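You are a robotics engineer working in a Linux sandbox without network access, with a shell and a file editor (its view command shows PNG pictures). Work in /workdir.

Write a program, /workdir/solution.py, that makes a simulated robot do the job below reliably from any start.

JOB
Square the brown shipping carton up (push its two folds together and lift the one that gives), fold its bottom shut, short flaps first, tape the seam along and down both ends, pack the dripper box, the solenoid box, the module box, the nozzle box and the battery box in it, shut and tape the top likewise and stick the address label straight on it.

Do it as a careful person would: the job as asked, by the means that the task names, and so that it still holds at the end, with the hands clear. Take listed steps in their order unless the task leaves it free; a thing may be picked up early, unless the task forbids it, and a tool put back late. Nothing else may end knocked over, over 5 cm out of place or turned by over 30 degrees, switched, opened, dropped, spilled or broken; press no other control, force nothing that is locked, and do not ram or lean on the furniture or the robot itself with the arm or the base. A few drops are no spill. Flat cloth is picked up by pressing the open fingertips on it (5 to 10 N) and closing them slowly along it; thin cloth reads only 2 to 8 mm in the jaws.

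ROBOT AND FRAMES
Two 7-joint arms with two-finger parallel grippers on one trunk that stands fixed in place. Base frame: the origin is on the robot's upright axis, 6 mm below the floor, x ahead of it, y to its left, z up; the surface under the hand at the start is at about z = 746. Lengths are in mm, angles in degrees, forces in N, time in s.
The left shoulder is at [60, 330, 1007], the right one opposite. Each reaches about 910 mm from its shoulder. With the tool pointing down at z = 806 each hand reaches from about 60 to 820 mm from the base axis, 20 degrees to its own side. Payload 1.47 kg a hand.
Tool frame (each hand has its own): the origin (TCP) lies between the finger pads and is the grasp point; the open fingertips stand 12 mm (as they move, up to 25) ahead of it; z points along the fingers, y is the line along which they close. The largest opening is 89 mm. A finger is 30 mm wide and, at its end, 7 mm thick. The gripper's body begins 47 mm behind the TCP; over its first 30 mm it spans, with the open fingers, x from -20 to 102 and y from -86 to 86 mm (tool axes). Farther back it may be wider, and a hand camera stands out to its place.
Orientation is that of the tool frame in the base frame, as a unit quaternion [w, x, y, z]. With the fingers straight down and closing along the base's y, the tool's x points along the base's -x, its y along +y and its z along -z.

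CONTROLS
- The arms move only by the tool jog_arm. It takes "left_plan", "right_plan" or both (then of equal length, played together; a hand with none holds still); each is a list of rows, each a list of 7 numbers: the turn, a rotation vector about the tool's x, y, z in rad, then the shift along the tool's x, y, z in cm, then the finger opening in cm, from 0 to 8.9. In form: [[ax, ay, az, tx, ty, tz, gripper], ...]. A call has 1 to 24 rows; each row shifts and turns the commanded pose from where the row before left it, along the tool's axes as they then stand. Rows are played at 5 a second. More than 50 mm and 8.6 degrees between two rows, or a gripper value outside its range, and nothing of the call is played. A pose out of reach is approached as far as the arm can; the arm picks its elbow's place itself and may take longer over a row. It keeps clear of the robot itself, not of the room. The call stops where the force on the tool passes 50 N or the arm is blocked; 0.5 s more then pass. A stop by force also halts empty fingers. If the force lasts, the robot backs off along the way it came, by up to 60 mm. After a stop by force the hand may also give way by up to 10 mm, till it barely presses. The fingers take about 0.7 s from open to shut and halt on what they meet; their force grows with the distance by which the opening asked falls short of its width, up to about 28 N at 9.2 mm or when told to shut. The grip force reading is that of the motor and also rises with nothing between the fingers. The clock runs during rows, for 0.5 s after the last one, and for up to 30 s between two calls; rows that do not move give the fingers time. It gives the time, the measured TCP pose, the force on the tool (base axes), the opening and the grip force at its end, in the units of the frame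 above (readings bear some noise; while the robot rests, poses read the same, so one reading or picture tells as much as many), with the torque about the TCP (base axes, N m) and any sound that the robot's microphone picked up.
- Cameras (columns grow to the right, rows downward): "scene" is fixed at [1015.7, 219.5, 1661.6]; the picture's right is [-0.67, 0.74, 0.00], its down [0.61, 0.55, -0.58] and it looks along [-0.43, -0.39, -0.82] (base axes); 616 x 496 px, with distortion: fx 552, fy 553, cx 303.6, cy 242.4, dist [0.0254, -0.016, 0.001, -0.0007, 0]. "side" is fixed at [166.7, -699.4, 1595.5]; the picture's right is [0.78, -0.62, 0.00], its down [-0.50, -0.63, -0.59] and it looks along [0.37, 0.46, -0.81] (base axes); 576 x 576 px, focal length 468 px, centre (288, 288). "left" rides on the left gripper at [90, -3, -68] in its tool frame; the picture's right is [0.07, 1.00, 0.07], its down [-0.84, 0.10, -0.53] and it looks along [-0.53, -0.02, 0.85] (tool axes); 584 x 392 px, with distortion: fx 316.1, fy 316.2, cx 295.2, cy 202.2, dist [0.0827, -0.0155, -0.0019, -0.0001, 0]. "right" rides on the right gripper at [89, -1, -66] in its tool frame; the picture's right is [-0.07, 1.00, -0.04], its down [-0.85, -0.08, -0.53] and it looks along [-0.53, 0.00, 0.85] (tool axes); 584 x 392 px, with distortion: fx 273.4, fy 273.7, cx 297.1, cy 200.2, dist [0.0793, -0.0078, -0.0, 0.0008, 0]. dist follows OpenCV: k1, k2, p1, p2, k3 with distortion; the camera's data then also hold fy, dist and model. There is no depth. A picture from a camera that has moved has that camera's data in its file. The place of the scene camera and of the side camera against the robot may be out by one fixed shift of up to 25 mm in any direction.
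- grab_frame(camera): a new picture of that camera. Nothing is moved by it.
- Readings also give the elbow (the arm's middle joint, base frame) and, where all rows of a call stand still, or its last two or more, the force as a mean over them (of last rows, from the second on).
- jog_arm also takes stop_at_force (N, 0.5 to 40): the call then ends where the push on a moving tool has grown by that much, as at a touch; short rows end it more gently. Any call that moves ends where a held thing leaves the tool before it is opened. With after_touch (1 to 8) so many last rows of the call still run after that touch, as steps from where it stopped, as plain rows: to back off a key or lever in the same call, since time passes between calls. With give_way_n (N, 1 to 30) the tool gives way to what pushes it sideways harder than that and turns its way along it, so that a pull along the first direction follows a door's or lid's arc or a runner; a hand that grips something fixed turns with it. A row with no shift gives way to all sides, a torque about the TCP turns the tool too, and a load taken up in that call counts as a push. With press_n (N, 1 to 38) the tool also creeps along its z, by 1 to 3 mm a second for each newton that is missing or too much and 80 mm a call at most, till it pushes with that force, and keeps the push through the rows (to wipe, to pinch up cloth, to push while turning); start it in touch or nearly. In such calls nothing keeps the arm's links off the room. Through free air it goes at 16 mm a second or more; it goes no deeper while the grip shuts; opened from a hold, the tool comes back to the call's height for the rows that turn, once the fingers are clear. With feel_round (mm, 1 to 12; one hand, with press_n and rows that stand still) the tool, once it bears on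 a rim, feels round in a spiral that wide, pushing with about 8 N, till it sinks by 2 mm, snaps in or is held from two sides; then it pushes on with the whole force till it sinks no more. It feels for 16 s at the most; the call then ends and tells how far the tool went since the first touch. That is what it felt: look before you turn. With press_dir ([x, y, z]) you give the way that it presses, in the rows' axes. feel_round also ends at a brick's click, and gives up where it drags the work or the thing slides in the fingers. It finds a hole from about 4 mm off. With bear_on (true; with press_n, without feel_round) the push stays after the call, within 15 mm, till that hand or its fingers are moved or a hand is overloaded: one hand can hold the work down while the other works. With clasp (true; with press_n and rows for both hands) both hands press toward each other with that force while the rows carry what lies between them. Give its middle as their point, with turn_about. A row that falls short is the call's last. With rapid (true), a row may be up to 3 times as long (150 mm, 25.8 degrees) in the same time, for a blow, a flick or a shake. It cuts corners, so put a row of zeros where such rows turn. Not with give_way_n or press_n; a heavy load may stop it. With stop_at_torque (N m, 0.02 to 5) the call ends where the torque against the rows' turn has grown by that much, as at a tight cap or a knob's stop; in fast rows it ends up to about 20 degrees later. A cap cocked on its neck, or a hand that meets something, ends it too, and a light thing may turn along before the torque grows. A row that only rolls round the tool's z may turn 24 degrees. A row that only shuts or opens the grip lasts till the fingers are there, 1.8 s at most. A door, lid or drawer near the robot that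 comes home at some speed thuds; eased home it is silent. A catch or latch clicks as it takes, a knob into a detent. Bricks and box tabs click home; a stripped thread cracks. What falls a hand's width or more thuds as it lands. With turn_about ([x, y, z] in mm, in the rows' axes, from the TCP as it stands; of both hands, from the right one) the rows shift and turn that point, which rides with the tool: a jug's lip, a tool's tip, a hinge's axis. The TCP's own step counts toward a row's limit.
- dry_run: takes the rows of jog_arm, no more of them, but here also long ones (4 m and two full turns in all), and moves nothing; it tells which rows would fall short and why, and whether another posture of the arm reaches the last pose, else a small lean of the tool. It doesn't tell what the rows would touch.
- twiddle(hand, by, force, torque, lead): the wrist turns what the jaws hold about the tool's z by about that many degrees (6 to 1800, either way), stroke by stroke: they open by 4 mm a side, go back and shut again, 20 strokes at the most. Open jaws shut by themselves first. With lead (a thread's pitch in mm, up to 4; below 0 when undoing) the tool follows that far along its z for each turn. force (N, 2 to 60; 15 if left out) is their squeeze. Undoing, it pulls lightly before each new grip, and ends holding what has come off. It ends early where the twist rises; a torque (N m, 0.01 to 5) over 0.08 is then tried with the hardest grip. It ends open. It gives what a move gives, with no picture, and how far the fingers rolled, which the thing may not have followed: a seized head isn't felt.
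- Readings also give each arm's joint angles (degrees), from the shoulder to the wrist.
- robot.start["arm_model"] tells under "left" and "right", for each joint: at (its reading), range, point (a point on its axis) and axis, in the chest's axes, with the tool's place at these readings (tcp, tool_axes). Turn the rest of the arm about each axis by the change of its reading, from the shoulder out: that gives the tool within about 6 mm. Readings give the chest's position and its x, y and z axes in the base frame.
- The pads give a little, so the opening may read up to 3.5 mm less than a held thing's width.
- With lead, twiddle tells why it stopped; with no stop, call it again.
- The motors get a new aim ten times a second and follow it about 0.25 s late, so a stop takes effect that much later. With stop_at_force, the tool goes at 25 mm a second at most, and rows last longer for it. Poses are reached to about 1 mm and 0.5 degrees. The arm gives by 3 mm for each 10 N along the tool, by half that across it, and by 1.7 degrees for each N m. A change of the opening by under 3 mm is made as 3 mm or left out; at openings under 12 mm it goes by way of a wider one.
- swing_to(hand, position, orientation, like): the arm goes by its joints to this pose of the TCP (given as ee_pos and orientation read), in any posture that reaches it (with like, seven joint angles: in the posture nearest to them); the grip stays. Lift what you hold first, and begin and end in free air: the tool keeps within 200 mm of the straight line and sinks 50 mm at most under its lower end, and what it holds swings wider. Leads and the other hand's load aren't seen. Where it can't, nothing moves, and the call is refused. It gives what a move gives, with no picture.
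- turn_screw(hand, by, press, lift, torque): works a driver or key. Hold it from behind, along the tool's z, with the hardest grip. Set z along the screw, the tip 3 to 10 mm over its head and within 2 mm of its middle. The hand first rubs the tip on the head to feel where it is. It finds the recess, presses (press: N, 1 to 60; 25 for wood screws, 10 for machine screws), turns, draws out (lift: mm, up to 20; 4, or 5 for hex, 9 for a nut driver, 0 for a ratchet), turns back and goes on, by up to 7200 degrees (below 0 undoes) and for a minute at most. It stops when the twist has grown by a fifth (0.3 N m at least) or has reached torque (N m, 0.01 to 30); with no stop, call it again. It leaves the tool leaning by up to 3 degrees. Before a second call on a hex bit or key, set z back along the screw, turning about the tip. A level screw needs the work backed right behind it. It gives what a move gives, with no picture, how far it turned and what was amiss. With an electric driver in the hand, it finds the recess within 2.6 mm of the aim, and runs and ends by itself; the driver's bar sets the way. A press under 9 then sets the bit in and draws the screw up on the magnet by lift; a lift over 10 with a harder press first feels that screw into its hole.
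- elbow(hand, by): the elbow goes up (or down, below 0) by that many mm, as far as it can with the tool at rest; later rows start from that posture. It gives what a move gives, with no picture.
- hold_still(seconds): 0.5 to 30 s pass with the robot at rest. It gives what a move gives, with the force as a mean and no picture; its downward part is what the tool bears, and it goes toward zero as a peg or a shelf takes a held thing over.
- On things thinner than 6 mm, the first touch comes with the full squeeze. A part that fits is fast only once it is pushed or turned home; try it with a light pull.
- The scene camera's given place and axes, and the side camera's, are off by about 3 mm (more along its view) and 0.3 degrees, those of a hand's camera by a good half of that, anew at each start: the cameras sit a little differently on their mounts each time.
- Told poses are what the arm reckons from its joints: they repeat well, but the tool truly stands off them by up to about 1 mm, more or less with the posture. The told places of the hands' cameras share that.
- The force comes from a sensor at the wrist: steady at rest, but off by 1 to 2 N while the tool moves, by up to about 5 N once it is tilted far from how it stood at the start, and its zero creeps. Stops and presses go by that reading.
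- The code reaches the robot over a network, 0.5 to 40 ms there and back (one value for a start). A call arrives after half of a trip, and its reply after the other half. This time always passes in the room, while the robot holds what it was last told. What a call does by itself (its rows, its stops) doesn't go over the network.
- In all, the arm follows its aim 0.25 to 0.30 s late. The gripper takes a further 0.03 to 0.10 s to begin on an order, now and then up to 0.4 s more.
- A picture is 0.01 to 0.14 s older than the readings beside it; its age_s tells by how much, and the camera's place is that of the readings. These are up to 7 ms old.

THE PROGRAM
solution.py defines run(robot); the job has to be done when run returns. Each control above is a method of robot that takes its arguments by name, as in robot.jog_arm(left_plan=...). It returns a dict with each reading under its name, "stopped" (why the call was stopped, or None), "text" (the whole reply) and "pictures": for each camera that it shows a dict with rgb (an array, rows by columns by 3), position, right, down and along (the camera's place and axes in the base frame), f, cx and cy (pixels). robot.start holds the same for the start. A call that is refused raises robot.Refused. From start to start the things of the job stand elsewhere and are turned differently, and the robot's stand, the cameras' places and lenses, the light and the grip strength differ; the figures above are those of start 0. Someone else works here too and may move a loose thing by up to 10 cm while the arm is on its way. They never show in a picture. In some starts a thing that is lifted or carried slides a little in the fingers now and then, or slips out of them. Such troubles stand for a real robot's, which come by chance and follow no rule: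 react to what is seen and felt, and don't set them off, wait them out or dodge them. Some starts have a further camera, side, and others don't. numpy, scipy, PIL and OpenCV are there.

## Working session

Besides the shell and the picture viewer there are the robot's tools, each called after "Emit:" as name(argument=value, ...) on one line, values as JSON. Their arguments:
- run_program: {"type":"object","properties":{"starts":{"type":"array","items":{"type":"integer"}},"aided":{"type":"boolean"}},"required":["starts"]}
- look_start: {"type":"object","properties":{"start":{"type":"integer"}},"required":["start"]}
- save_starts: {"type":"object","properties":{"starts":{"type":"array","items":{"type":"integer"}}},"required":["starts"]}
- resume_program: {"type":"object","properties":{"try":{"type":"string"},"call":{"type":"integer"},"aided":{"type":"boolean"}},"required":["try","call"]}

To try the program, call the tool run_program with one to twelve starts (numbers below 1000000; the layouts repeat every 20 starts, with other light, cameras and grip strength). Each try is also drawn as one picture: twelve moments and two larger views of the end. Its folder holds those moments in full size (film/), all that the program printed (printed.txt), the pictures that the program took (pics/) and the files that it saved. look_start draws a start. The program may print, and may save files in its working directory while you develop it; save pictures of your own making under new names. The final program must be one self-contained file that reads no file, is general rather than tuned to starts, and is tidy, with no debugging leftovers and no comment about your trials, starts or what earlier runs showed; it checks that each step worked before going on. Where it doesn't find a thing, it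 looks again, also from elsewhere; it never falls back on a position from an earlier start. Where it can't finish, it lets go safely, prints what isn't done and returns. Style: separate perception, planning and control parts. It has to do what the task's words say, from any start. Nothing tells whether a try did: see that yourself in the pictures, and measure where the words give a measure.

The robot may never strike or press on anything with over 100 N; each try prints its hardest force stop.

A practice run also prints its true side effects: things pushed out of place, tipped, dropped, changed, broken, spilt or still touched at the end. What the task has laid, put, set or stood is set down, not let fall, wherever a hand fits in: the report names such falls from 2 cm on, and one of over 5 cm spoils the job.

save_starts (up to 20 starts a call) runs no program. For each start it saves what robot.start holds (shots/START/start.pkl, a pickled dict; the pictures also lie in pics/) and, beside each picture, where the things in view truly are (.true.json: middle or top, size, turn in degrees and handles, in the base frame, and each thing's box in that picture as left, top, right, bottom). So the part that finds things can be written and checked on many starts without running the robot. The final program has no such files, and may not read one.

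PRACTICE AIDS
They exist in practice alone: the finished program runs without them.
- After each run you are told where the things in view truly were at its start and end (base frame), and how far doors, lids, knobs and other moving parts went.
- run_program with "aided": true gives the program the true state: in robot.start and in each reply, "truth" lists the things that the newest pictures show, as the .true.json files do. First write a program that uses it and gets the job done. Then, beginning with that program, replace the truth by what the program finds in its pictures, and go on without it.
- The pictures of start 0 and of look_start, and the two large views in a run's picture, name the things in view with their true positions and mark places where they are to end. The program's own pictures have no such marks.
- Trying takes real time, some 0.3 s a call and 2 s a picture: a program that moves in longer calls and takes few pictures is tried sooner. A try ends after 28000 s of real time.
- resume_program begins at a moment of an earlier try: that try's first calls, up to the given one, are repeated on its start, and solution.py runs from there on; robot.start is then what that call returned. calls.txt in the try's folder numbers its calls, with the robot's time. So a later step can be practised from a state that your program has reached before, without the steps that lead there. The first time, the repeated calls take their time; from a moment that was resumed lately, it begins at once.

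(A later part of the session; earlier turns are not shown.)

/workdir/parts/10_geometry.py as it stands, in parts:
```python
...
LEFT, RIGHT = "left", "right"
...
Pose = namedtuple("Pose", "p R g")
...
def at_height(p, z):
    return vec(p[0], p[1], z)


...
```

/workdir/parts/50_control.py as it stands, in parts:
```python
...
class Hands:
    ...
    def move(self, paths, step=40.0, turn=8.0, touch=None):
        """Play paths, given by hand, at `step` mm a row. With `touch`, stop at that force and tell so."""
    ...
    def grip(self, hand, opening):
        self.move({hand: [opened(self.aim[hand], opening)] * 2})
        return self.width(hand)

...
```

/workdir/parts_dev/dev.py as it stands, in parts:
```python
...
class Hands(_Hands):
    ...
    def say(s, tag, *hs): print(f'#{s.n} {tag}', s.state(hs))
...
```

```bash
cd /workdir && ls && cat b && cat parts_dev/dev.py && cat parts_dev/x1.py
```

```text
__pycache__
b
m
mont.py
ortho.py
p
parts
parts_dev
pics
runs
shots
solution.py
src
start0
tr.py
v
#!/bin/bash
# ./b devfile [try call]
( cat parts/*.py; echo "RESUME = ('$2', ${3:-0})"; cat parts_dev/dev.py parts_dev/$1.py ) > solution.py; python3 -m py_compile solution.py
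import pickle, glob, time, os, sys, traceback
np.set_printoptions(precision=1, suppress=True, linewidth=200)
_Hands = Hands
def _short(n): return n.replace('brown shipping carton ', '').replace('brown shipping ', '')
def _enc(o):
    if isinstance(o, tuple) and hasattr(o, '_fields'): return ('__nt', type(o).__name__, [_enc(x) for x in o])
    if isinstance(o, dict): return {k: _enc(v) for k, v in o.items()}
    if isinstance(o, list): return [_enc(v) for v in o]
    if isinstance(o, tuple): return tuple(_enc(v) for v in o)
    if type(o).__name__ in globals() and hasattr(o, '__dict__') and not isinstance(o, type): return ('__ob', type(o).__name__, _enc(o.__dict__))
    return o
def _dec(o):
    if isinstance(o, tuple) and len(o) == 3 and isinstance(o[0], str) and o[0] == '__nt': return globals()[o[1]](*[_dec(x) for x in o[2]])
    if isinstance(o, tuple) and len(o) == 3 and isinstance(o[0], str) and o[0] == '__ob':
        x = object.__new__(globals()[o[1]]); x.__dict__.update(_dec(o[2])); return x
    if isinstance(o, dict): return {k: _dec(v) for k, v in o.items()}
    if isinstance(o, list): return [_dec(v) for v in o]
    if isinstance(o, tuple): return tuple(_dec(v) for v in o)
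    return o
class Hands(_Hands):
    verbose = False
    def __init__(s, robot):
        s.T = {}; s.n = 0; s.S = {}; s.seen = []; s.t0 = time.time(); s.robot = robot; s.reading = robot.start; s.job = None; s.jobstate = None
        s.trace = open('trace.txt', 'w'); s.stf = open('st2.pkl', 'wb')
        if robot.start.get('clock', 1) == 0 and 'arm_model' in robot.start:
            _Hands.__init__(s, robot); s.start0 = {k: robot.start[k] for k in ('arm_model', 'chest position')}
        else:
            name, n = RESUME; rec = None
            while rec is None:
                f = open(f'/workdir/runs/{name}/st2.pkl', 'rb'); parent = pickle.load(f)
                try:
                    while True:
                        x = pickle.load(f)
                        if x[0] == n: rec = x[1]
                except EOFError: pass
                if rec is None: name = parent[0]
            s.n = n; s.aim, s.T, s.S, s.start0, ob, lo, s.reading, s.jobstate = _dec(rec)
            s.planner = MotionPlanner(s.start0); s.planner.obstacles = ob; s.planner.loads = lo
        pickle.dump(RESUME, s.stf)
        s.note(robot.start)
    def save(s):
        js = None if s.job is None else {k: v for k, v in s.job.__dict__.items() if k not in ('hands', 'planner', 'obstacles', 'views')}
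        pickle.dump((s.n, _enc((s.aim, s.T, s.S, s.start0, s.planner.obstacles, s.planner.loads, {k: v for k, v in s.reading.items() if k not in ('pictures', 'truth', 'text', 'arm_model')}, js))), s.stf); s.stf.flush()
    def note(s, r):
        for t in r.get('truth', []): s.T[_short(t['name'])] = t
        s.seen = [_short(t['name']) for t in r.get('truth', [])]
    def call(s, control, **a):
        s.save()
        try: r = _Hands.call(s, control, **a)
        except s.robot.Refused as e:
            s.n += 1; print(f'#{s.n} REFUSED', control, str(e)[:200]); raise
        s.n += 1; s.note(r)
        if control == 'grab_frame':
            pickle.dump((r['pictures'][a['camera']], _enc({h: s.pose(h) for h in OTHER}), r.get('truth')), open(f"p{s.n:04d}_{a['camera']}.pkl", 'wb'))
            print(f'#{s.n} pic', a['camera'], file=s.trace, flush=True)
        elif 'left_ee_pos' in r:
            extra = {k: v for k, v in r.items() if not (k.startswith(('left_', 'right_', 'chest', 'stopped in')) or 'joints allow' in k or 'so far' in k or k in ('text', 'clock', 'truth', 'pictures', 'arm_model')) and v is not None}
            if 'as much as was asked' in str(extra.get('stopped')): extra['stopped'] = 'touch'
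            hs = [h for h in OTHER if h + '_plan' in a or a.get('hand') == h]
            print(f"#{s.n} t{r['clock']:.0f} {control[:5]} {sys._getframe(2).f_code.co_name}", s.state(hs), extra or '', file=s.trace, flush=True)
            if extra and extra != {'stopped': 'touch'} and control != 'hold_still' and not all('mean' in k for k in extra): print(f'#{s.n}', str(extra)[:250])
            if control == 'swing_to':
                e = np.abs(s.joints(a['hand']) - a['like']).max()
                if e > 4: print(f'#{s.n} swing posture off by {e:.0f}')
        return r
    def state(s, hs):
        return ' '.join(f"| {h[0]} {s.pose(h).p} e{s.pose(h).p - s.aim[h].p} a{angle_between(s.pose(h).R, s.aim[h].R):.0f} F{s.force(h)} w{s.width(h)}" for h in hs)
    def say(s, tag, *hs): print(f'#{s.n} {tag}', s.state(hs))
    def ct(s, tag='', only=''):
        c = s.T.get('carton', {})
        print(f'#{s.n} {tag}  carton', c.get('centre'), c.get('yaw'), c.get('tilt'), ' '.join(f"{''.join(w[0] for w in n.split())}={s.T[n]['now']:.0f}" for n in sorted(s.seen) if 'now' in s.T[n] and (abs(s.T[n]['now']) > 1.5) and n not in ('back wall',)))
    def cframe(s):
        s.look('scene'); s.look('side')
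        l, r, f = [vec(*s.T[n]['centre']) for n in ('left wall', 'right wall', 'carton')]
        c = (l + r) / 2; u = unit(r - l); n = unit(c - f - u * ((c - f) @ u)); s.ct()
        return c, u, n
def run(robot):
    b = Hands(robot)
    try: main(b)
    except Exception: print(traceback.format_exc()[-900:])
    b.save(); print(f'#{b.n} end, real {time.time() - b.t0:.0f}s cpu {time.process_time():.0f}s')
def clasp_pose(c,u,s,az,gap,G=60,tilt=45,flip=1):
    up=rot(-u,az)@Z
    R=frame(-s*u*cosd(tilt)-up*sind(tilt),up*flip)
    return tip_pose(c+s*u*(113+gap),R,G,x=15*flip)
def tip(b,c,u,c1,u1,lift,a0,a1,sq=7,flip=-1):
    def path(s):
        P=lambda c,u,az,gap:clasp_pose(c,u,s,az,gap,flip=flip)
        return [P(c+Z*40,u,a0,60),P(c,u,a0,25),P(c,u,a0,-sq)]+[P(at_height(c+(c1-c)*t,lift),unit(u+(u1-u)*t),a0+(a1-a0)*t,-sq) for t in np.linspace(0,1,16)]+[P(c1+Z*6,u1,a1,-sq),P(c1-Z*8,u1,a1,-sq),P(c1,u1,a1,50)]
    W={LEFT:path(-1),RIGHT:path(1)}
    ob=b.planner.obstacles.pop('carton',None)
    for h in W: b.approach(h,W[h],mind_other=False); print(b.joints(h))
    cut=lambda i,j:{h:W[h][i:j] for h in W}
    b.move(cut(1,2)); b.move(cut(2,3),step=6); b.say('clasp',LEFT,RIGHT); b.ct()
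    b.move(cut(3,-2),step=15); b.say('turned',LEFT,RIGHT); b.ct()
    b.move(cut(-2,-1),step=3,touch=2); b.say('down',LEFT,RIGHT); b.look('side'); b.ct()
    b.move({LEFT:shifted(b.aim[LEFT],-u1*50),RIGHT:shifted(b.aim[RIGHT],u1*50)},step=10)
def main(b):
    c = b.T['carton']; u = heading(c['yaw']); v = np.cross(Z, u); zt = c['foot_top_z'][0]; b.S['zt']=zt
    O = at_height(c['centre'], zt); R0 = frame(-Z, v); T=dict(b.T); h=26.5
    ob=b.planner.obstacles; Rt=rot(Z,22)
    ob['bench']=Block(vec(0,0,zt-500),np.eye(3),vec(2000,2000,500))
    ob['wall']=Block(vec(78,600,1000)+Rt[:,1]*500,Rt,vec(2000,500,2000))
    ob['leaflet']=Block(vec(880,70,zt)+Rt[:,0]*150,Rt,vec(150,250,330))
    ob['feeder']=Block(vec(640,393,zt),rot(Z,-47),vec(62,75,78))
    ob['gun']=Block(vec(663,-306,zt),rot(Z,82),vec(155,65,58))
    for n,to in (('battery box',vec(450,470,0)),('nozzle box',vec(430,390,0))):
        t=T[n]; p=at_height(t['centre'],zt+29); R=frame(-Z,heading(t['yaw'])); to[2]=p[2]+1
        b.perform(LEFT,[Pose(p+Z*80,R,75),Pose(p,R,75)]); b.grip(LEFT,0)
        R1=frame(-Z,X); b.move({LEFT:[Pose(p+Z*80,R,0),Pose(to+Z*80,R1,0),Pose(to,R1,0)]}); b.grip(LEFT,75); b.shift(LEFT,Z*80)
    def lp(t,pre=0):
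        R=rot(v,-t)@R0
        return tip_pose(O-u*(112-pre)+Z*(2+14*sind(t)),R,0,y=7*np.sign(R[:,1]@u))
    def rq(a,r,t,pre=0,dz=0):
        R=rot(v,t)@R0
        return tip_pose(O+u*(110+r*cosd(a)-pre)+Z*(2+r*sind(a)+dz),R,0,y=-7*np.sign(R[:,1]@u))
    pre=[(2,-8),(2,15),(5,15),(8,14),(12,10),(16,7),(20,4),(30,2)]
    Lp=[shifted(lp(0,-8),Z*60)]+[lp(0,p) for a,p in pre]
    Rp=[shifted(rq(2,180,0,-8,-6),Z*60)]+[rq(a,180,0,p,-6) for a,p in pre]
    L2=[lp(t) for t in (15,30,45)]
    R2=[rq(a,180,0,0,-6) for a in range(35,81,5)]+[rq(80,174,t) for t in (15,30,45)]+[rq(85,168,45),rq(90,162,45),rq(95,160,45),rq(100,158,45),rq(105,155,45)]
    path=lambda a:rq(a,150-(a-108)*.3,min(55,150-a))
    R3=[path(a) for a in range(110,141,5)]; R4=[path(a) for a in range(140,69,-5)]
    b.approach(LEFT,Lp+L2); b.approach(RIGHT,Rp+R2+R3+R4,mind_other=False); b.look('side')
    b.move({LEFT:Lp[1],RIGHT:Rp[1]}); b.move({LEFT:Lp[2],RIGHT:Rp[2]},step=4); b.say('pre',LEFT,RIGHT)
    b.move({LEFT:Lp[3:],RIGHT:Rp[3:]},step=5); b.ct()
    b.move({LEFT:L2}); b.move({RIGHT:R2},step=10); b.ct()
    b.move({LEFT:shifted(b.aim[LEFT],-u*10),RIGHT:rq(108,150,42)},step=4)
    b.shift(LEFT,-u*100+Z*60); b.shift(LEFT,-u*30+Z*150)
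    b.move({RIGHT:R3},step=10); b.ct(); b.wait(14); b.move({RIGHT:R4},step=12)
    c,u,n=b.cframe()
    tip(b,c,u,vec(540,-40,zt+137),-Y,zt+175,-30,60)
    c,u,n=b.cframe(); print(c,u,n)
```

```bash
cd /workdir && cat parts/10_geometry.py parts/20_perception.py parts/30_planning.py parts/50_control.py
```

```text
"""Erect, pack, tape and label a shipping carton with two arms.

The file has five parts: geometry, perception, planning, control and the job itself.
Lengths are in mm, angles in degrees and forces in N, all in the robot's base frame.
"""
import itertools
import math
from collections import namedtuple

import cv2
import numpy as np
from scipy import ndimage, optimize
from scipy.spatial.transform import Rotation

# ======================================================================================
# GEOMETRY
# ======================================================================================

LEFT, RIGHT = "left", "right"
OTHER = {LEFT: RIGHT, RIGHT: LEFT}
X, Y, Z = np.eye(3)
WIDE = 89.0

Pose = namedtuple("Pose", "p R g")
Pose.__doc__ = "Place of the TCP, axes of the tool (columns) and finger opening."


class Failed(Exception):
    """A step of the job cannot be done or did not work."""


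def vec(*values):
    return np.array(values, float)


def norm(v):
    return float(np.linalg.norm(v))


def unit(v):
    return np.asarray(v, float) / norm(v)


def sind(angle):
    return math.sin(math.radians(angle))


def cosd(angle):
    return math.cos(math.radians(angle))


def heading(yaw):
    return vec(cosd(yaw), sind(yaw), 0)


def yaw_of(v):
    return math.degrees(math.atan2(v[1], v[0]))


def wrap(angle, period=360.0):
    return (angle + period / 2) % period - period / 2


def at_height(p, z):
    return vec(p[0], p[1], z)


def rot(axis, angle):
    return Rotation.from_rotvec(unit(axis) * math.radians(angle)).as_matrix()


def frame(z, x):
    """Axes with the given z and with x as near to the given one as can be."""
    z = unit(z)
    x = unit(x - z * np.dot(x, z))
    return np.column_stack([x, np.cross(z, x), z])


def angle_between(Ra, Rb):
    return math.degrees(Rotation.from_matrix(Ra.T @ Rb).magnitude())


def shifted(pose, by):
    return pose._replace(p=pose.p + by)


def opened(pose, opening):
    return pose._replace(g=opening)


def turned(pose, R, about):
    return Pose(about + R @ (pose.p - about), R @ pose.R, pose.g)


def tip_reach(opening):
    """How far the fingertips stand ahead of the TCP; they swing on 55 mm links."""
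    return math.sqrt(55.0 ** 2 - (opening / 2 - 9.5) ** 2) - 29.6


def tip_pose(point, R, opening=0.0, x=0.0, y=0.0):
    """The pose that brings the spot (x, y) of the plane of the fingertips to a point."""
    return Pose(point - R @ vec(x, y, tip_reach(opening)), R, opening)


def densify(starts, paths, step, turn):
    """Cut the paths of one or two hands into equally many rows that are short enough."""
    rows = {hand: [] for hand in paths}
    last = dict(starts)
    for i in range(max(map(len, paths.values()))):
        goal = {hand: path[min(i, len(path) - 1)] for hand, path in paths.items()}
        count = max(1, *(math.ceil(max(norm(goal[h].p - last[h].p) / step,
                                       angle_between(last[h].R, goal[h].R) / turn) - 1e-6) for h in paths))
        for hand in paths:
            a, b = last[hand], goal[hand]
            twist = Rotation.from_matrix(a.R.T @ b.R).as_rotvec()
            for t in np.arange(1, count + 1) / count:
                rows[hand].append(Pose(a.p + (b.p - a.p) * t, a.R @ Rotation.from_rotvec(twist * t).as_matrix(), b.g))
        last = goal
    return rows


class Block(namedtuple("Block", "centre R half")):
    """A cuboid: its middle, its axes (columns) and half of its size along each."""

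    def distance(self, points):
        beyond = np.abs((points - self.centre) @ self.R) - self.half
        return np.linalg.norm(np.maximum(beyond, 0), axis=-1) + np.minimum(beyond.max(-1), 0)

    def corners(self):
        return self.centre + np.array(list(itertools.product((-1, 1), repeat=3))) * self.half @ self.R.T


# ======================================================================================
# PERCEPTION
# ======================================================================================

class View:
    """One picture together with the camera that took it."""

    def __init__(self, picture):
        self.rgb = np.asarray(picture["rgb"])
        self.position = vec(*picture["position"])
        self.axes = np.array([picture["right"], picture["down"], picture["along"]], float)
        self.K = np.array([[picture["f"], 0, picture["cx"]], [0, picture.get("fy", picture["f"]), picture["cy"]], [0, 0, 1.]])
        self.distortion = vec(*picture.get("dist", np.zeros(5)))

    def project(self, points):
        local = (np.asarray(points, float) - self.position) @ self.axes.T
        depth = np.maximum(local[..., 2], 1e-3)
        x, y = local[..., 0] / depth, local[..., 1] / depth
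        r2 = np.minimum(x * x + y * y, 2.5)
        k1, k2, p1, p2, k3 = self.distortion
        gain = 1 + r2 * (k1 + r2 * (k2 + r2 * k3))
        x, y = np.clip(x, -9, 9), np.clip(y, -9, 9)
        return np.stack([self.K[0, 0] * (x * gain + 2 * p1 * x * y + p2 * (r2 + 2 * x * x)) + self.K[0, 2],
                         self.K[1, 1] * (y * gain + p1 * (r2 + 2 * y * y) + 2 * p2 * x * y) + self.K[1, 2]], -1)

    def rays(self, pixels):
        flat = cv2.undistortPoints(np.asarray(pixels, float).reshape(-1, 1, 2), self.K, self.distortion).reshape(-1, 2)
        return np.column_stack([flat, np.ones(len(flat))]) @ self.axes

    def on_level(self, pixels, z):
        rays = self.rays(pixels)
        return self.position + rays * ((z - self.position[2]) / rays[:, 2:])

    def sample(self, points, image=None):
        """The picture, or an image of its size, at a two-dimensional array of points."""
        pixels = self.project(points).astype(np.float32)
        return cv2.remap(self.rgb if image is None else image, pixels[..., 0], pixels[..., 1], cv2.INTER_LINEAR)


# ======================================================================================
# PLANNING
# ======================================================================================

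class Arm:
    """Kinematics and bulk of one arm. Every method works on many postures at once."""

    HAND_BALLS = np.array([
        (0, -28, -68, 25), (0, 28, -68, 25), (0, -20, -112, 33), (0, 20, -112, 33), (-42, 0, -101, 22),
        (0, 0, -160, 46), (0, 0, -210, 42), (0, 0, -260, 46), (92, 0, -83, 19), (60, 0, -106, 10)], float)
    ARM_RADII = vec(65, 65, 90, 60, 50, 50, 58)

    def __init__(self, model, chest):
        self.rest = vec(*model["at"])
        self.limits = np.array(model["range"], float)
        self.points = np.array(model["point"], float) + chest
        self.axes = np.array([unit(a) for a in model["axis"]])
        self.tcp = vec(*model["tcp"]) + chest
        self.tool = Rotation.from_matrix(np.array(model["tool_axes"]).T).as_matrix()
        self.skew = [np.cross(np.eye(3), a) for a in self.axes]
        self.shoulder = self.points[0]
        spread = np.random.default_rng(0).uniform(-1, 1, (72, 7))
        self.seeds = vec(0, 0, 0, 110, 0, 50, 0) + spread * vec(130, 70, 130, 50, 150, 90, 160)

    def forward(self, q):
        """TCP, tool axes, and each joint's point and axis."""
        R = np.broadcast_to(np.eye(3), q.shape[:-1] + (3, 3))
        t = np.zeros(q.shape[:-1] + (3,))
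        angles = np.radians(q - self.rest)[..., None, None]
        points, axes = [], []
        for i, K in enumerate(self.skew):
            points.append(R @ self.points[i] + t)
            axes.append(R @ self.axes[i])
            a = angles[..., i, :, :]
            R = R @ (np.eye(3) + np.sin(a) * K + (1 - np.cos(a)) * (K @ K))
            t = points[-1] - R @ self.points[i]
        return R @ self.tcp + t, R @ self.tool, np.stack(points, -2), np.stack(axes, -2)

    def converge(self, q, pose, rounds):
        """Move postures to a pose by the least joint motion, as the robot's own control does."""
        for _ in range(rounds):
            p, R, points, axes = self.forward(q)
            error = np.hstack([(pose.p - p) / 300, Rotation.from_matrix(pose.R @ R.transpose(0, 2, 1)).as_rotvec()])
            size = np.linalg.norm(error, axis=1)
            if size.max() < 2e-3:
                break
            error *= np.minimum(1, 0.4 / np.maximum(size, 1e-9))[:, None]
            Jt = np.concatenate([np.cross(axes, p[:, None] - points) / 300, axes], 2)
            change = Jt @ np.linalg.solve(Jt.transpose(0, 2, 1) @ Jt + 1e-3 * np.eye(6), error[..., None])
            q = np.clip(q + np.degrees(change[..., 0]), self.limits[:, 0], self.limits[:, 1])
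        return q, size < 6e-3

    def postures(self, pose, near):
        """A spread of different postures that reach a pose."""
        q, good = self.converge(np.vstack([near, self.seeds]), pose, 40)
        q = q[good]
        return q[np.sort(np.unique(np.round(q / 12), axis=0, return_index=True)[1])]

    def follow(self, q, rows):
        """The postures along the rows from each starting posture, and whether each got through."""
        trail, good = [], np.ones(len(q), bool)
        for pose in rows:
            q = q.copy()
            if good.any():
                q[good], good[good.copy()] = self.converge(q[good], pose, 5)
            trail.append(q)
        return np.stack(trail, 1), good

    def balls(self, q, opening, load=None):
        """Centres and radii of balls that cover the arm, the hand and what it carries."""
        p, R, points, axes = self.forward(q)
        shoulder, upper, elbow, wrist = (points[..., i, :] for i in (0, 2, 3, 4))
        along = axes[..., 4, :] * np.sign(np.sum(axes[..., 4, :] * (wrist - elbow), -1, keepdims=True))
        arm = np.stack([(shoulder + upper) / 2, upper * .8 + shoulder * .2, elbow,
                        wrist - 235 * along, wrist - 160 * along, wrist - 85 * along, wrist], -2)
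        fingers = [(0, side * (opening / 2 + 4), tip_reach(opening) - back, 13) for side in (-1, 1) for back in (14, 38)]
        knuckles = [(0, side * (40 + opening * .38), -46 - opening * .2, 13) for side in (-1, 1)]
        local = np.vstack([self.HAND_BALLS, knuckles, fingers] + ([] if load is None else [load]))
        hand = p[..., None, :] + local[:, :3] @ np.swapaxes(R, -1, -2)
        return np.concatenate([arm, hand], -2), np.concatenate([self.ARM_RADII, local[:, 3]])

    def self_clearance(self, centres, radii):
        """Gap between the hand and the arm's own column, upper arm and forearm."""
        n = len(self.ARM_RADII)
        gaps = np.linalg.norm(centres[..., n:, None, :] - centres[..., None, :n - 2, :], axis=-1)
        gaps = (gaps - radii[n:, None] - radii[None, :n - 2]).min((-1, -2))
        offset = centres[..., n - 3:, :] - self.shoulder
        offset[..., 2] = np.maximum(offset[..., 2], 0)
        return np.minimum(gaps, (np.linalg.norm(offset, axis=-1) - radii[n - 3:] - 85).min(-1))


class MotionPlanner:
    """Chooses postures and ways that keep the arms within their ranges and off the room."""

    BULK = len(Arm.ARM_RADII) + len(Arm.HAND_BALLS)

    def __init__(self, start):
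        chest = vec(*start["chest position"])
        self.arms = {hand: Arm(start["arm_model"][hand], chest) for hand in OTHER}
        self.obstacles = {"mast": Block(chest, np.eye(3), vec(40, 40, 900))}
        self.loads = {LEFT: None, RIGHT: None}

    def clearance(self, hand, q, opening, other=None, working=False):
        """The least gap to anything. At work, the fingers and their load are meant to touch."""
        arm = self.arms[hand]
        centres, radii = arm.balls(q, opening, self.loads[hand])
        gap = arm.self_clearance(centres, radii)
        if other is not None:
            apart = np.linalg.norm(centres[..., :, None, :] - other[0][..., None, :, :], axis=-1)
            gap = np.minimum(gap, (apart - radii[:, None] - other[1]).min((-1, -2)))
        if working:
            centres, radii = centres[..., :self.BULK, :], radii[:self.BULK].copy()
            radii[len(arm.ARM_RADII):] -= 15
        for block in self.obstacles.values():
            gap = np.minimum(gap, (block.distance(centres) - radii).min(-1))
        return gap

    def rate(self, hand, starts, rows, other=None, free_rows=0):
        """Score the rows as played from each starting posture; above zero means safe.

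        The first free_rows rows pass through free air, the others are work.
        """
        arm = self.arms[hand]
        trail, good = arm.follow(starts, rows)
        score = np.full(len(starts), -1e3)
        if good.any():
            q = trail[good]
            gap = self.clearance(hand, q, rows[-1].g, other, working=True).min(1)
            if free_rows:
                gap = np.minimum(gap, self.clearance(hand, q[:, :free_rows], rows[0].g).min(1))
            slack = np.minimum(q - arm.limits[:, 0], arm.limits[:, 1] - q).min((1, 2))
            jump = np.abs(np.diff(np.concatenate([starts[good, None], q], 1), axis=1)).max((1, 2))
            bend = q[..., 3].min(1)
            score[good] = np.min([gap - 5, 1.5 * (slack - 4), 2.5 * (24 - jump), bend - 32], 0)
        return score, trail

    def joint_way(self, hand, start, goal, opening, other):
        """Postures that lead from start to goal by straight moves of the joints, or None."""
        arm = self.arms[hand]
        ends = self.clearance(hand, np.array([start, goal]), opening, other)

        def margin(a, b, gap_a, gap_b):
            t = np.linspace(0, 1, 25)
            q = a[..., None, :] + (b - a)[..., None, :] * t[:, None]
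            wanted = np.minimum(20, np.minimum(gap_a - 2 + 60 * t, gap_b - 2 + 60 * (1 - t)))
            return (self.clearance(hand, q, opening, other) - wanted).min(-1)

        if margin(start, goal, *ends) >= 0:
            return [goal]
        random = np.random.default_rng(0)
        for spread in (15, 30, 50, 80):
            via = start + (goal - start) * random.uniform(0, 1, (120, 1)) + random.normal(0, spread, (120, 7))
            via = np.clip(via, arm.limits[:, 0] + 8, arm.limits[:, 1] - 8)
            via = via[(self.clearance(hand, via, opening, other) > 25) & (via[:, 3] > 40)]
            if len(via):
                via = via[(margin(start, via, ends[0], 99) >= 0) & (margin(via, goal, 99, ends[1]) >= 0)]
            if len(via):
                length = np.linalg.norm(via - start, axis=1) + np.linalg.norm(via - goal, axis=1)
                return [via[length.argmin()], goal]
        return None

    def best_postures(self, hand, path, near, other=None):
        """Starting postures from which a path can be played, the best first, with their scores."""
        arm = self.arms[hand]
        starts = arm.postures(path[0], near)
        if not len(starts):
            return starts, np.zeros(0)
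        score, trail = self.rate(hand, starts, densify({hand: path[0]}, {hand: path}, 30, 7)[hand], other)
        elbow = arm.forward(trail)[2][..., 3, 2].min(1) - arm.shoulder[2]
        merit = np.minimum(score, 25) + elbow / 25 - np.abs(starts - near)[:, :6].sum(1) / 45
        order = [i for i in np.argsort(-merit) if score[i] > 0]
        return starts[order], score[order]


# ======================================================================================
# CONTROL
# ======================================================================================

class Slipped(Failed):
    """What a hand held has left its fingers."""


class Hands:
    """Moves the two hands by poses in the base frame and keeps their readings."""

    def __init__(self, robot):
        self.robot = robot
        self.reading = robot.start
        self.planner = MotionPlanner(robot.start)
        self.aim = {hand: opened(self.pose(hand), WIDE) for hand in OTHER}

    def call(self, control, **arguments):
        reply = getattr(self.robot, control)(**arguments)
        if "left_ee_pos" in reply:
            self.reading = reply
        return reply

    def pose(self, hand):
        w, x, y, z = self.reading[hand + "_orientation"]
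        return Pose(vec(*self.reading[hand + "_ee_pos"]), Rotation.from_quat([x, y, z, w]).as_matrix(), self.width(hand))

    def width(self, hand):
        return float(self.reading[hand + "_width"])

    def force(self, hand):
        return vec(*self.reading[hand + "_wrist_force"])

    def torque(self, hand):
        return vec(*self.reading[hand + "_torque"])

    def joints(self, hand):
        return vec(*self.reading[hand + "_joint angles"])

    def bulk(self, hand):
        return self.planner.arms[hand].balls(self.joints(hand), self.width(hand), self.planner.loads[hand])

    def look(self, camera):
        return View(self.call("grab_frame", camera=camera)["pictures"][camera])

    def wait(self, seconds):
        self.call("hold_still", seconds=float(seconds))

    def resync(self, hand):
        self.aim[hand] = opened(self.pose(hand), self.aim[hand].g)

    def move(self, paths, step=40.0, turn=8.0, touch=None):
        """Play paths, given by hand, at `step` mm a row. With `touch`, stop at that force and tell so."""
        paths = {hand: [path] if isinstance(path, Pose) else path for hand, path in paths.items()}
        rows = densify(self.aim, paths, step, turn)
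        options = {} if touch is None else {"stop_at_force": float(touch)}
        count = len(next(iter(rows.values())))
        size = math.ceil(count / math.ceil(count / 24))
        for first in range(0, count, size):
            plans = {}
            for hand in paths:
                plans[hand + "_plan"] = plan = []
                for pose in rows[hand][first:first + size]:
                    last, self.aim[hand] = self.aim[hand], pose
                    plan.append([*Rotation.from_matrix(last.R.T @ pose.R).as_rotvec().tolist(),
                                 *(last.R.T @ (pose.p - last.p) / 10).tolist(), float(pose.g) / 10])
            reply = self.call("jog_arm", **plans, **options)
            trouble = reply["stopped"] or next((key for key in reply if "out of reach" in key), None)
            if trouble:
                for hand in paths:
                    self.resync(hand)
                if touch is not None and "as much as was asked" in trouble:
                    return True
                raise (Slipped if "left the tool" in trouble else Failed)(trouble)
        return False

    def shift(self, hand, by, **options):
        return self.move({hand: shifted(self.aim[hand], by)}, **options)

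    def grip(self, hand, opening):
        self.move({hand: [opened(self.aim[hand], opening)] * 2})
        return self.width(hand)

    def swing(self, hand, way):
        """Go through postures by the joints, in stretches short enough to be foreseen."""
        arm = self.planner.arms[hand]
        for goal in way:
            start = self.joints(hand)
            for count in range(1, 9):
                t = np.linspace(0, 1, 8 * count + 1)
                places = arm.forward(start + (goal - start) * t[:, None])[0]
                chords = np.column_stack([np.interp(t, t[::8], places[::8, i]) for i in range(3)])
                if np.linalg.norm(places - chords, axis=1).max() < 120 and (chords - places)[:, 2].max() < 35:
                    break
            for k in range(1, count + 1):
                q = start + (goal - start) * k / count
                p, R = arm.forward(q)[:2]
                x, y, z, w = Rotation.from_matrix(R).as_quat().tolist()
                reply = self.call("swing_to", hand=hand, position=p.tolist(), orientation=[w, x, y, z], like=q.tolist())
                self.resync(hand)
                if reply["stopped"]:
                    raise (Slipped if "left the tool" in reply["stopped"] else Failed)(reply["stopped"])

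    def approach(self, hand, path, mind_other=True):
        """Bring a hand through free air to the start of a path, in a posture that suits all of it."""
        path = [path] if isinstance(path, Pose) else path
        planner, other = self.planner, self.bulk(OTHER[hand])
        at_work = other if mind_other else None
        here, q = self.aim[hand], self.joints(hand)
        work = densify({hand: path[0]}, {hand: path}, 30, 7)[hand]
        for rise in (None, 0, 90):
            top = max(here.p[2], path[0].p[2]) + (rise or 0)
            way = [] if rise is None else [pose._replace(p=at_height(pose.p, top)) for pose in (here, path[0])]
            rows = densify(self.aim, {hand: way + path[:1]}, 30, 7)[hand]
            score, trail = planner.rate(hand, q[None], rows, other, free_rows=len(rows))
            if score[0] > 5 and planner.rate(hand, trail[:, -1], work, at_work)[0][0] > 8:
                self.move({hand: way + path[:1]}, step=45)
                return
        for goal in planner.best_postures(hand, path, q, at_work)[0][:6]:
            way = planner.joint_way(hand, self.joints(hand), goal, self.width(hand), other)
            if way is None:
                continue
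            try:
                self.swing(hand, way)
            except self.robot.Refused:
                continue
            self.move({hand: path[0]})
            return
        raise Failed(f"the {hand} arm finds no clear way to {np.round(path[0].p)}")

    def perform(self, hand, path, **options):
        self.approach(hand, path)
        return self.move({hand: path[1:]}, **options)
```

```bash
cd /workdir && ls runs && ls runs/015_start16 && cat m p && ls shots/16/pics && python3 - <<'E'
import re
s=open('parts_dev/x1.py').read()
s=s.replace("p=at_height(t['centre'],zt+29)","p=at_height(t['centre'],zt+26)")
s=s.replace("b.move({LEFT:[Pose(p+Z*80,R,0),Pose(to+Z*80,R1,0),Pose(to,R1,0)]})","b.move({LEFT:[Pose(p+Z*80,R,0),Pose(to+Z*80,R1,0),Pose(to,R1,0)]},step=25)")
s=s.replace("b.grip(LEFT,0)","b.grip(LEFT,0); b.say('grip',LEFT); print(t)")
open('parts_dev/x1.py','w').write(s)
E
./b x1; cat runs/015_start16/trace.txt
```

```text
002_start8
003_start8
004_start16
005_start16
006_start16
007_start16
008_start16
009_start16
010_start16
011_start16
012_start16
013_start16
015_start16
calls.txt
film
film.png
pics
printed.txt
solution.py
st2.pkl
trace.txt
#!/bin/bash
# m [cols] [scale] [glob] : montage of newest run's pics (non-start)
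R=${RUN:-$(ls -d runs/* | sort -V | tail -1)}
python3 mont.py v/a.png ${1:-3} ${2:-1} $(ls $R/pics/*.png | grep -v '/000_' | grep -E "${3:-.}" | tail -${4:-99})
#!/bin/bash
R=${RUN:-$(ls -d runs/* | sort -V | tail -1)}
cut -c1-${1:-200} $R/printed.txt
000_left.json
000_left.png
000_left.true.json
000_right.json
000_right.png
000_right.true.json
000_scene.json
000_scene.png
000_scene.true.json
000_side.json
000_side.png
000_side.true.json
#1 t5 jog_a approach | l [548.2 240.7 845.6] e[ 0.2 -0.3  0.6] a0 F[ 0.4 -0.2  0.2] w74.9 
#2 t6 jog_a perform | l [548.3 240.1 765.4] e[ 0.3 -0.9  0.4] a0 F[-0.1 -0.7 -0.2] w74.9 
#3 t7 jog_a grip | l [548.4 241.1 765.1] e[0.4 0.1 0.1] a0 F[0.2 0.  0.2] w54.0 
#4 t9 jog_a main | l [515.4 316.9 845.8] e[  65.4 -153.1   79.8] a11 F[ 0.2 -0.1 -0.1] w0.0 {'stopped': 'stopped in row 5 (left hand): the held thing left the tool; the commanded pose is now the measured one'}
```

View /workdir/start0/pics/000_scene.png

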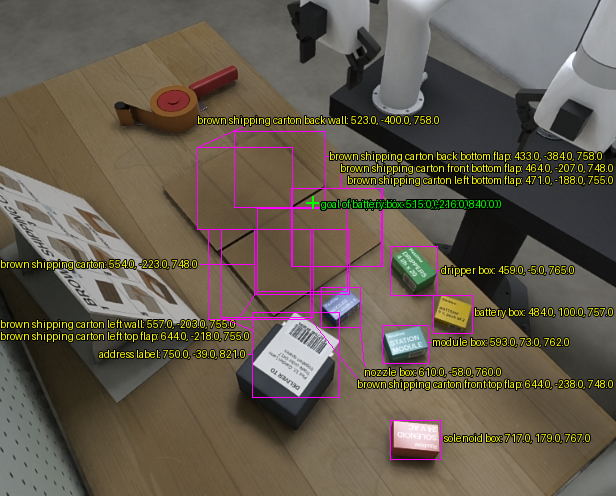

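Emit:
run_program(starts=[36], aided=true)

```text
start 36: the program ran to its end; ended at 9 s after 4 calls; force stops 0; side effects: none; picture: runs/016_start36/film.png
truly, at the start (base frame, mm): brown shipping carton middle [498.0, 73.0, 738.0], turned -96.0 degrees; dripper box middle [722.0, 221.0, 756.0], turned -41.0 degrees; brown shipping carton inside top [459.0, 77.0, 830.0], turned -96.0 degrees; solenoid box middle [326.0, 317.0, 758.0], turned -10.0 degrees; module box middle [300.0, 423.0, 753.0], turned 23.0 degrees; nozzle box middle [335.0, 224.0, 751.0], turned 76.0 degrees; battery box middle [548.0, 241.0, 747.0], turned 17.0 degrees; address label middle [627.0, 381.0, 811.0], turned -47.0 degrees; brown shipping carton back wall middle [480.0, -106.0, 748.0], turned to 178.0 degrees (shut 90.0, open 0.0); brown shipping carton left wall middle [500.0, 93.0, 745.0], turned to 2.0 degrees (shut 90.0, open 0.0); brown shipping carton back bottom flap middle [389.0, -96.0, 748.0], turned to 0.0 degrees (shut 90.0, open 0.0); brown shipping carton left bottom flap middle [413.0, 102.0, 745.0], turned to 0.0 degrees (shut 90.0, open 0.0); brown shipping carton front bottom flap middle [408.0, 83.0, 738.0], turned to 0.0 degrees (shut 90.0, open 0.0); brown shipping carton right wall middle [478.0, -126.0, 741.0], turned to 2.0 degrees (shut 90.0, open 0.0); brown shipping carton right bottom flap middle [391.0, -117.0, 741.0], turned to -0.0 degrees (shut 90.0, open 0.0); brown shipping carton back top flap middle [571.0, -115.0, 748.0], turned to 0.0 degrees (shut 90.0, open 0.0)
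truly, at the end (base frame, mm): brown shipping carton middle [498.0, 73.0, 738.0], turned -96.0 degrees; dripper box middle [722.0, 221.0, 756.0], turned -41.0 degrees; brown shipping carton inside top [459.0, 77.0, 830.0], turned -96.0 degrees; solenoid box middle [326.0, 317.0, 758.0], turned -10.0 degrees; module box middle [300.0, 423.0, 753.0], turned 23.0 degrees; nozzle box middle [335.0, 224.0, 751.0], turned 76.0 degrees; battery box middle [549.0, 242.0, 747.0], turned 25.0 degrees; address label middle [627.0, 381.0, 811.0], turned -47.0 degrees; label feeder middle [646.0, 399.0, 774.0], turned -47.0 degrees; brown shipping carton left wall middle [500.0, 93.0, 745.0], turned to 2.0 degrees (shut 90.0, open 0.0); brown shipping carton left top flap middle [587.0, 85.0, 745.0], turned to 0.0 degrees (shut 90.0, open 0.0); brown shipping carton left bottom flap middle [413.0, 102.0, 745.0], turned to 0.0 degrees (shut 90.0, open 0.0); brown shipping carton front top flap middle [589.0, 64.0, 738.0], turned to 0.0 degrees (shut 90.0, open 0.0); brown shipping carton front bottom flap middle [408.0, 83.0, 738.0], turned to 0.0 degrees (shut 90.0, open 0.0); brown shipping carton back wall middle [480.0, -106.0, 748.0], turned to 178.0 degrees (shut 90.0, open 0.0); brown shipping carton back bottom flap middle [389.0, -96.0, 748.0], turned to 0.0 degrees (shut 90.0, open 0.0)
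truly, parts that move: brown shipping carton back wall turns from 90 (shut) to 0 (open) degrees: 178 at the start, 178 to 178 on the way, 178 at the end; brown shipping carton left wall turns from 90 (shut) to 0 (open) degrees: 2 at the start, 2 to 2 on the way, 2 at the end; brown shipping carton back bottom flap turns from 90 (shut) to 0 (open) degrees: 0 at the start, 0 to 0 on the way, 0 at the end; brown shipping carton left bottom flap turns from 90 (shut) to 0 (open) degrees: 0 at the start, 0 to 0 on the way, 0 at the end; brown shipping carton front bottom flap turns from 90 (shut) to 0 (open) degrees: 0 at the start, 0 to 0 on the way, 0 at the end; brown shipping carton right wall turns from 90 (shut) to 0 (open) degrees: 2 at the start, 2 to 2 on the way, 2 at the end; brown shipping carton right bottom flap turns from 90 (shut) to 0 (open) degrees: -0 at the start, -0 to -0 on the way, -0 at the end; brown shipping carton back top flap turns from 90 (shut) to 0 (open) degrees: 0 at the start, 0 to 0 on the way, 0 at the end
#3 grip | l [548.1 241.2 761.8] e[ 0.1  0.2 -0.2] a0 F[-0.4  0.3  0.4] w54.0
{'name': 'battery box', 'centre': [548.0, 241.0, 747.0], 'size': [60.0, 54.0, 22.0], 'yaw': 17.0, 'tilt': 0, 'foot_top_z': [736.0, 758.0]}
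#4 {'stopped': 'stopped in row 7 (left hand): the held thing left the tool; the commanded pose is now the measured one'}
Traceback (most recent call last):
  File "solution.py", line 560, in run
    try: main(b)
         ~~~~^^^
  File "solution.py", line 591, in main
    R1=frame(-Z,X); b.move({LEFT:[Pose(p+Z*80,R,0),Pose(to+Z*80,R1,0),Pose(to,R1,0)]},step=25); b.grip(LEFT,75); b.shift(LEFT,Z*80)
                    ~~~~~~^^^^^^^^^^^^^^^^^^^^^^^^^^^^^^^^^^^^^^^^^^^^^^^^^^^^^^^^^^^^^^^^^^^^
  File "solution.py", line 419, in move
    raise (Slipped if "left the tool" in trouble else Failed)(trouble)
<run_path>.Slipped: stopped in row 7 (left hand): the held thing left the tool; the commanded pose is now the measured one

#4 end, real 6s cpu 1s
```

```bash
cd /workdir && cat runs/016_start36/trace.txt; cat runs/016_start36/calls.txt | cut -c1-600; grep -n "battery" -A6 runs/012_start16/solution.py | head -40; grep -n "def grip" -A8 src/base.py
```

```text
#1 t5 jog_a approach | l [548.7 241.  842.2] e[0.7 0.  0.2] a0 F[-0.2  0.3  0.6] w74.8 
#2 t6 jog_a perform | l [547.8 241.  762.2] e[-0.2  0.   0.2] a0 F[-0.1 -0.3  0.5] w74.8 
#3 t7 jog_a grip | l [548.1 241.2 761.8] e[ 0.1  0.2 -0.2] a0 F[-0.4  0.3  0.4] w54.0 
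#4 t9 jog_a main | l [528.2 287.9 842. ] e[  78.2 -182.1   79. ] a14 F[ 0.  -0.1 -0.1] w0.0 {'stopped': 'stopped in row 7 (left hand): the held thing left the tool; the commanded pose is now the measured one'}
1 4.8 s jog_arm
2 5.8 s jog_arm
3 7.2 s jog_arm
4 8.9 s jog_arm
```

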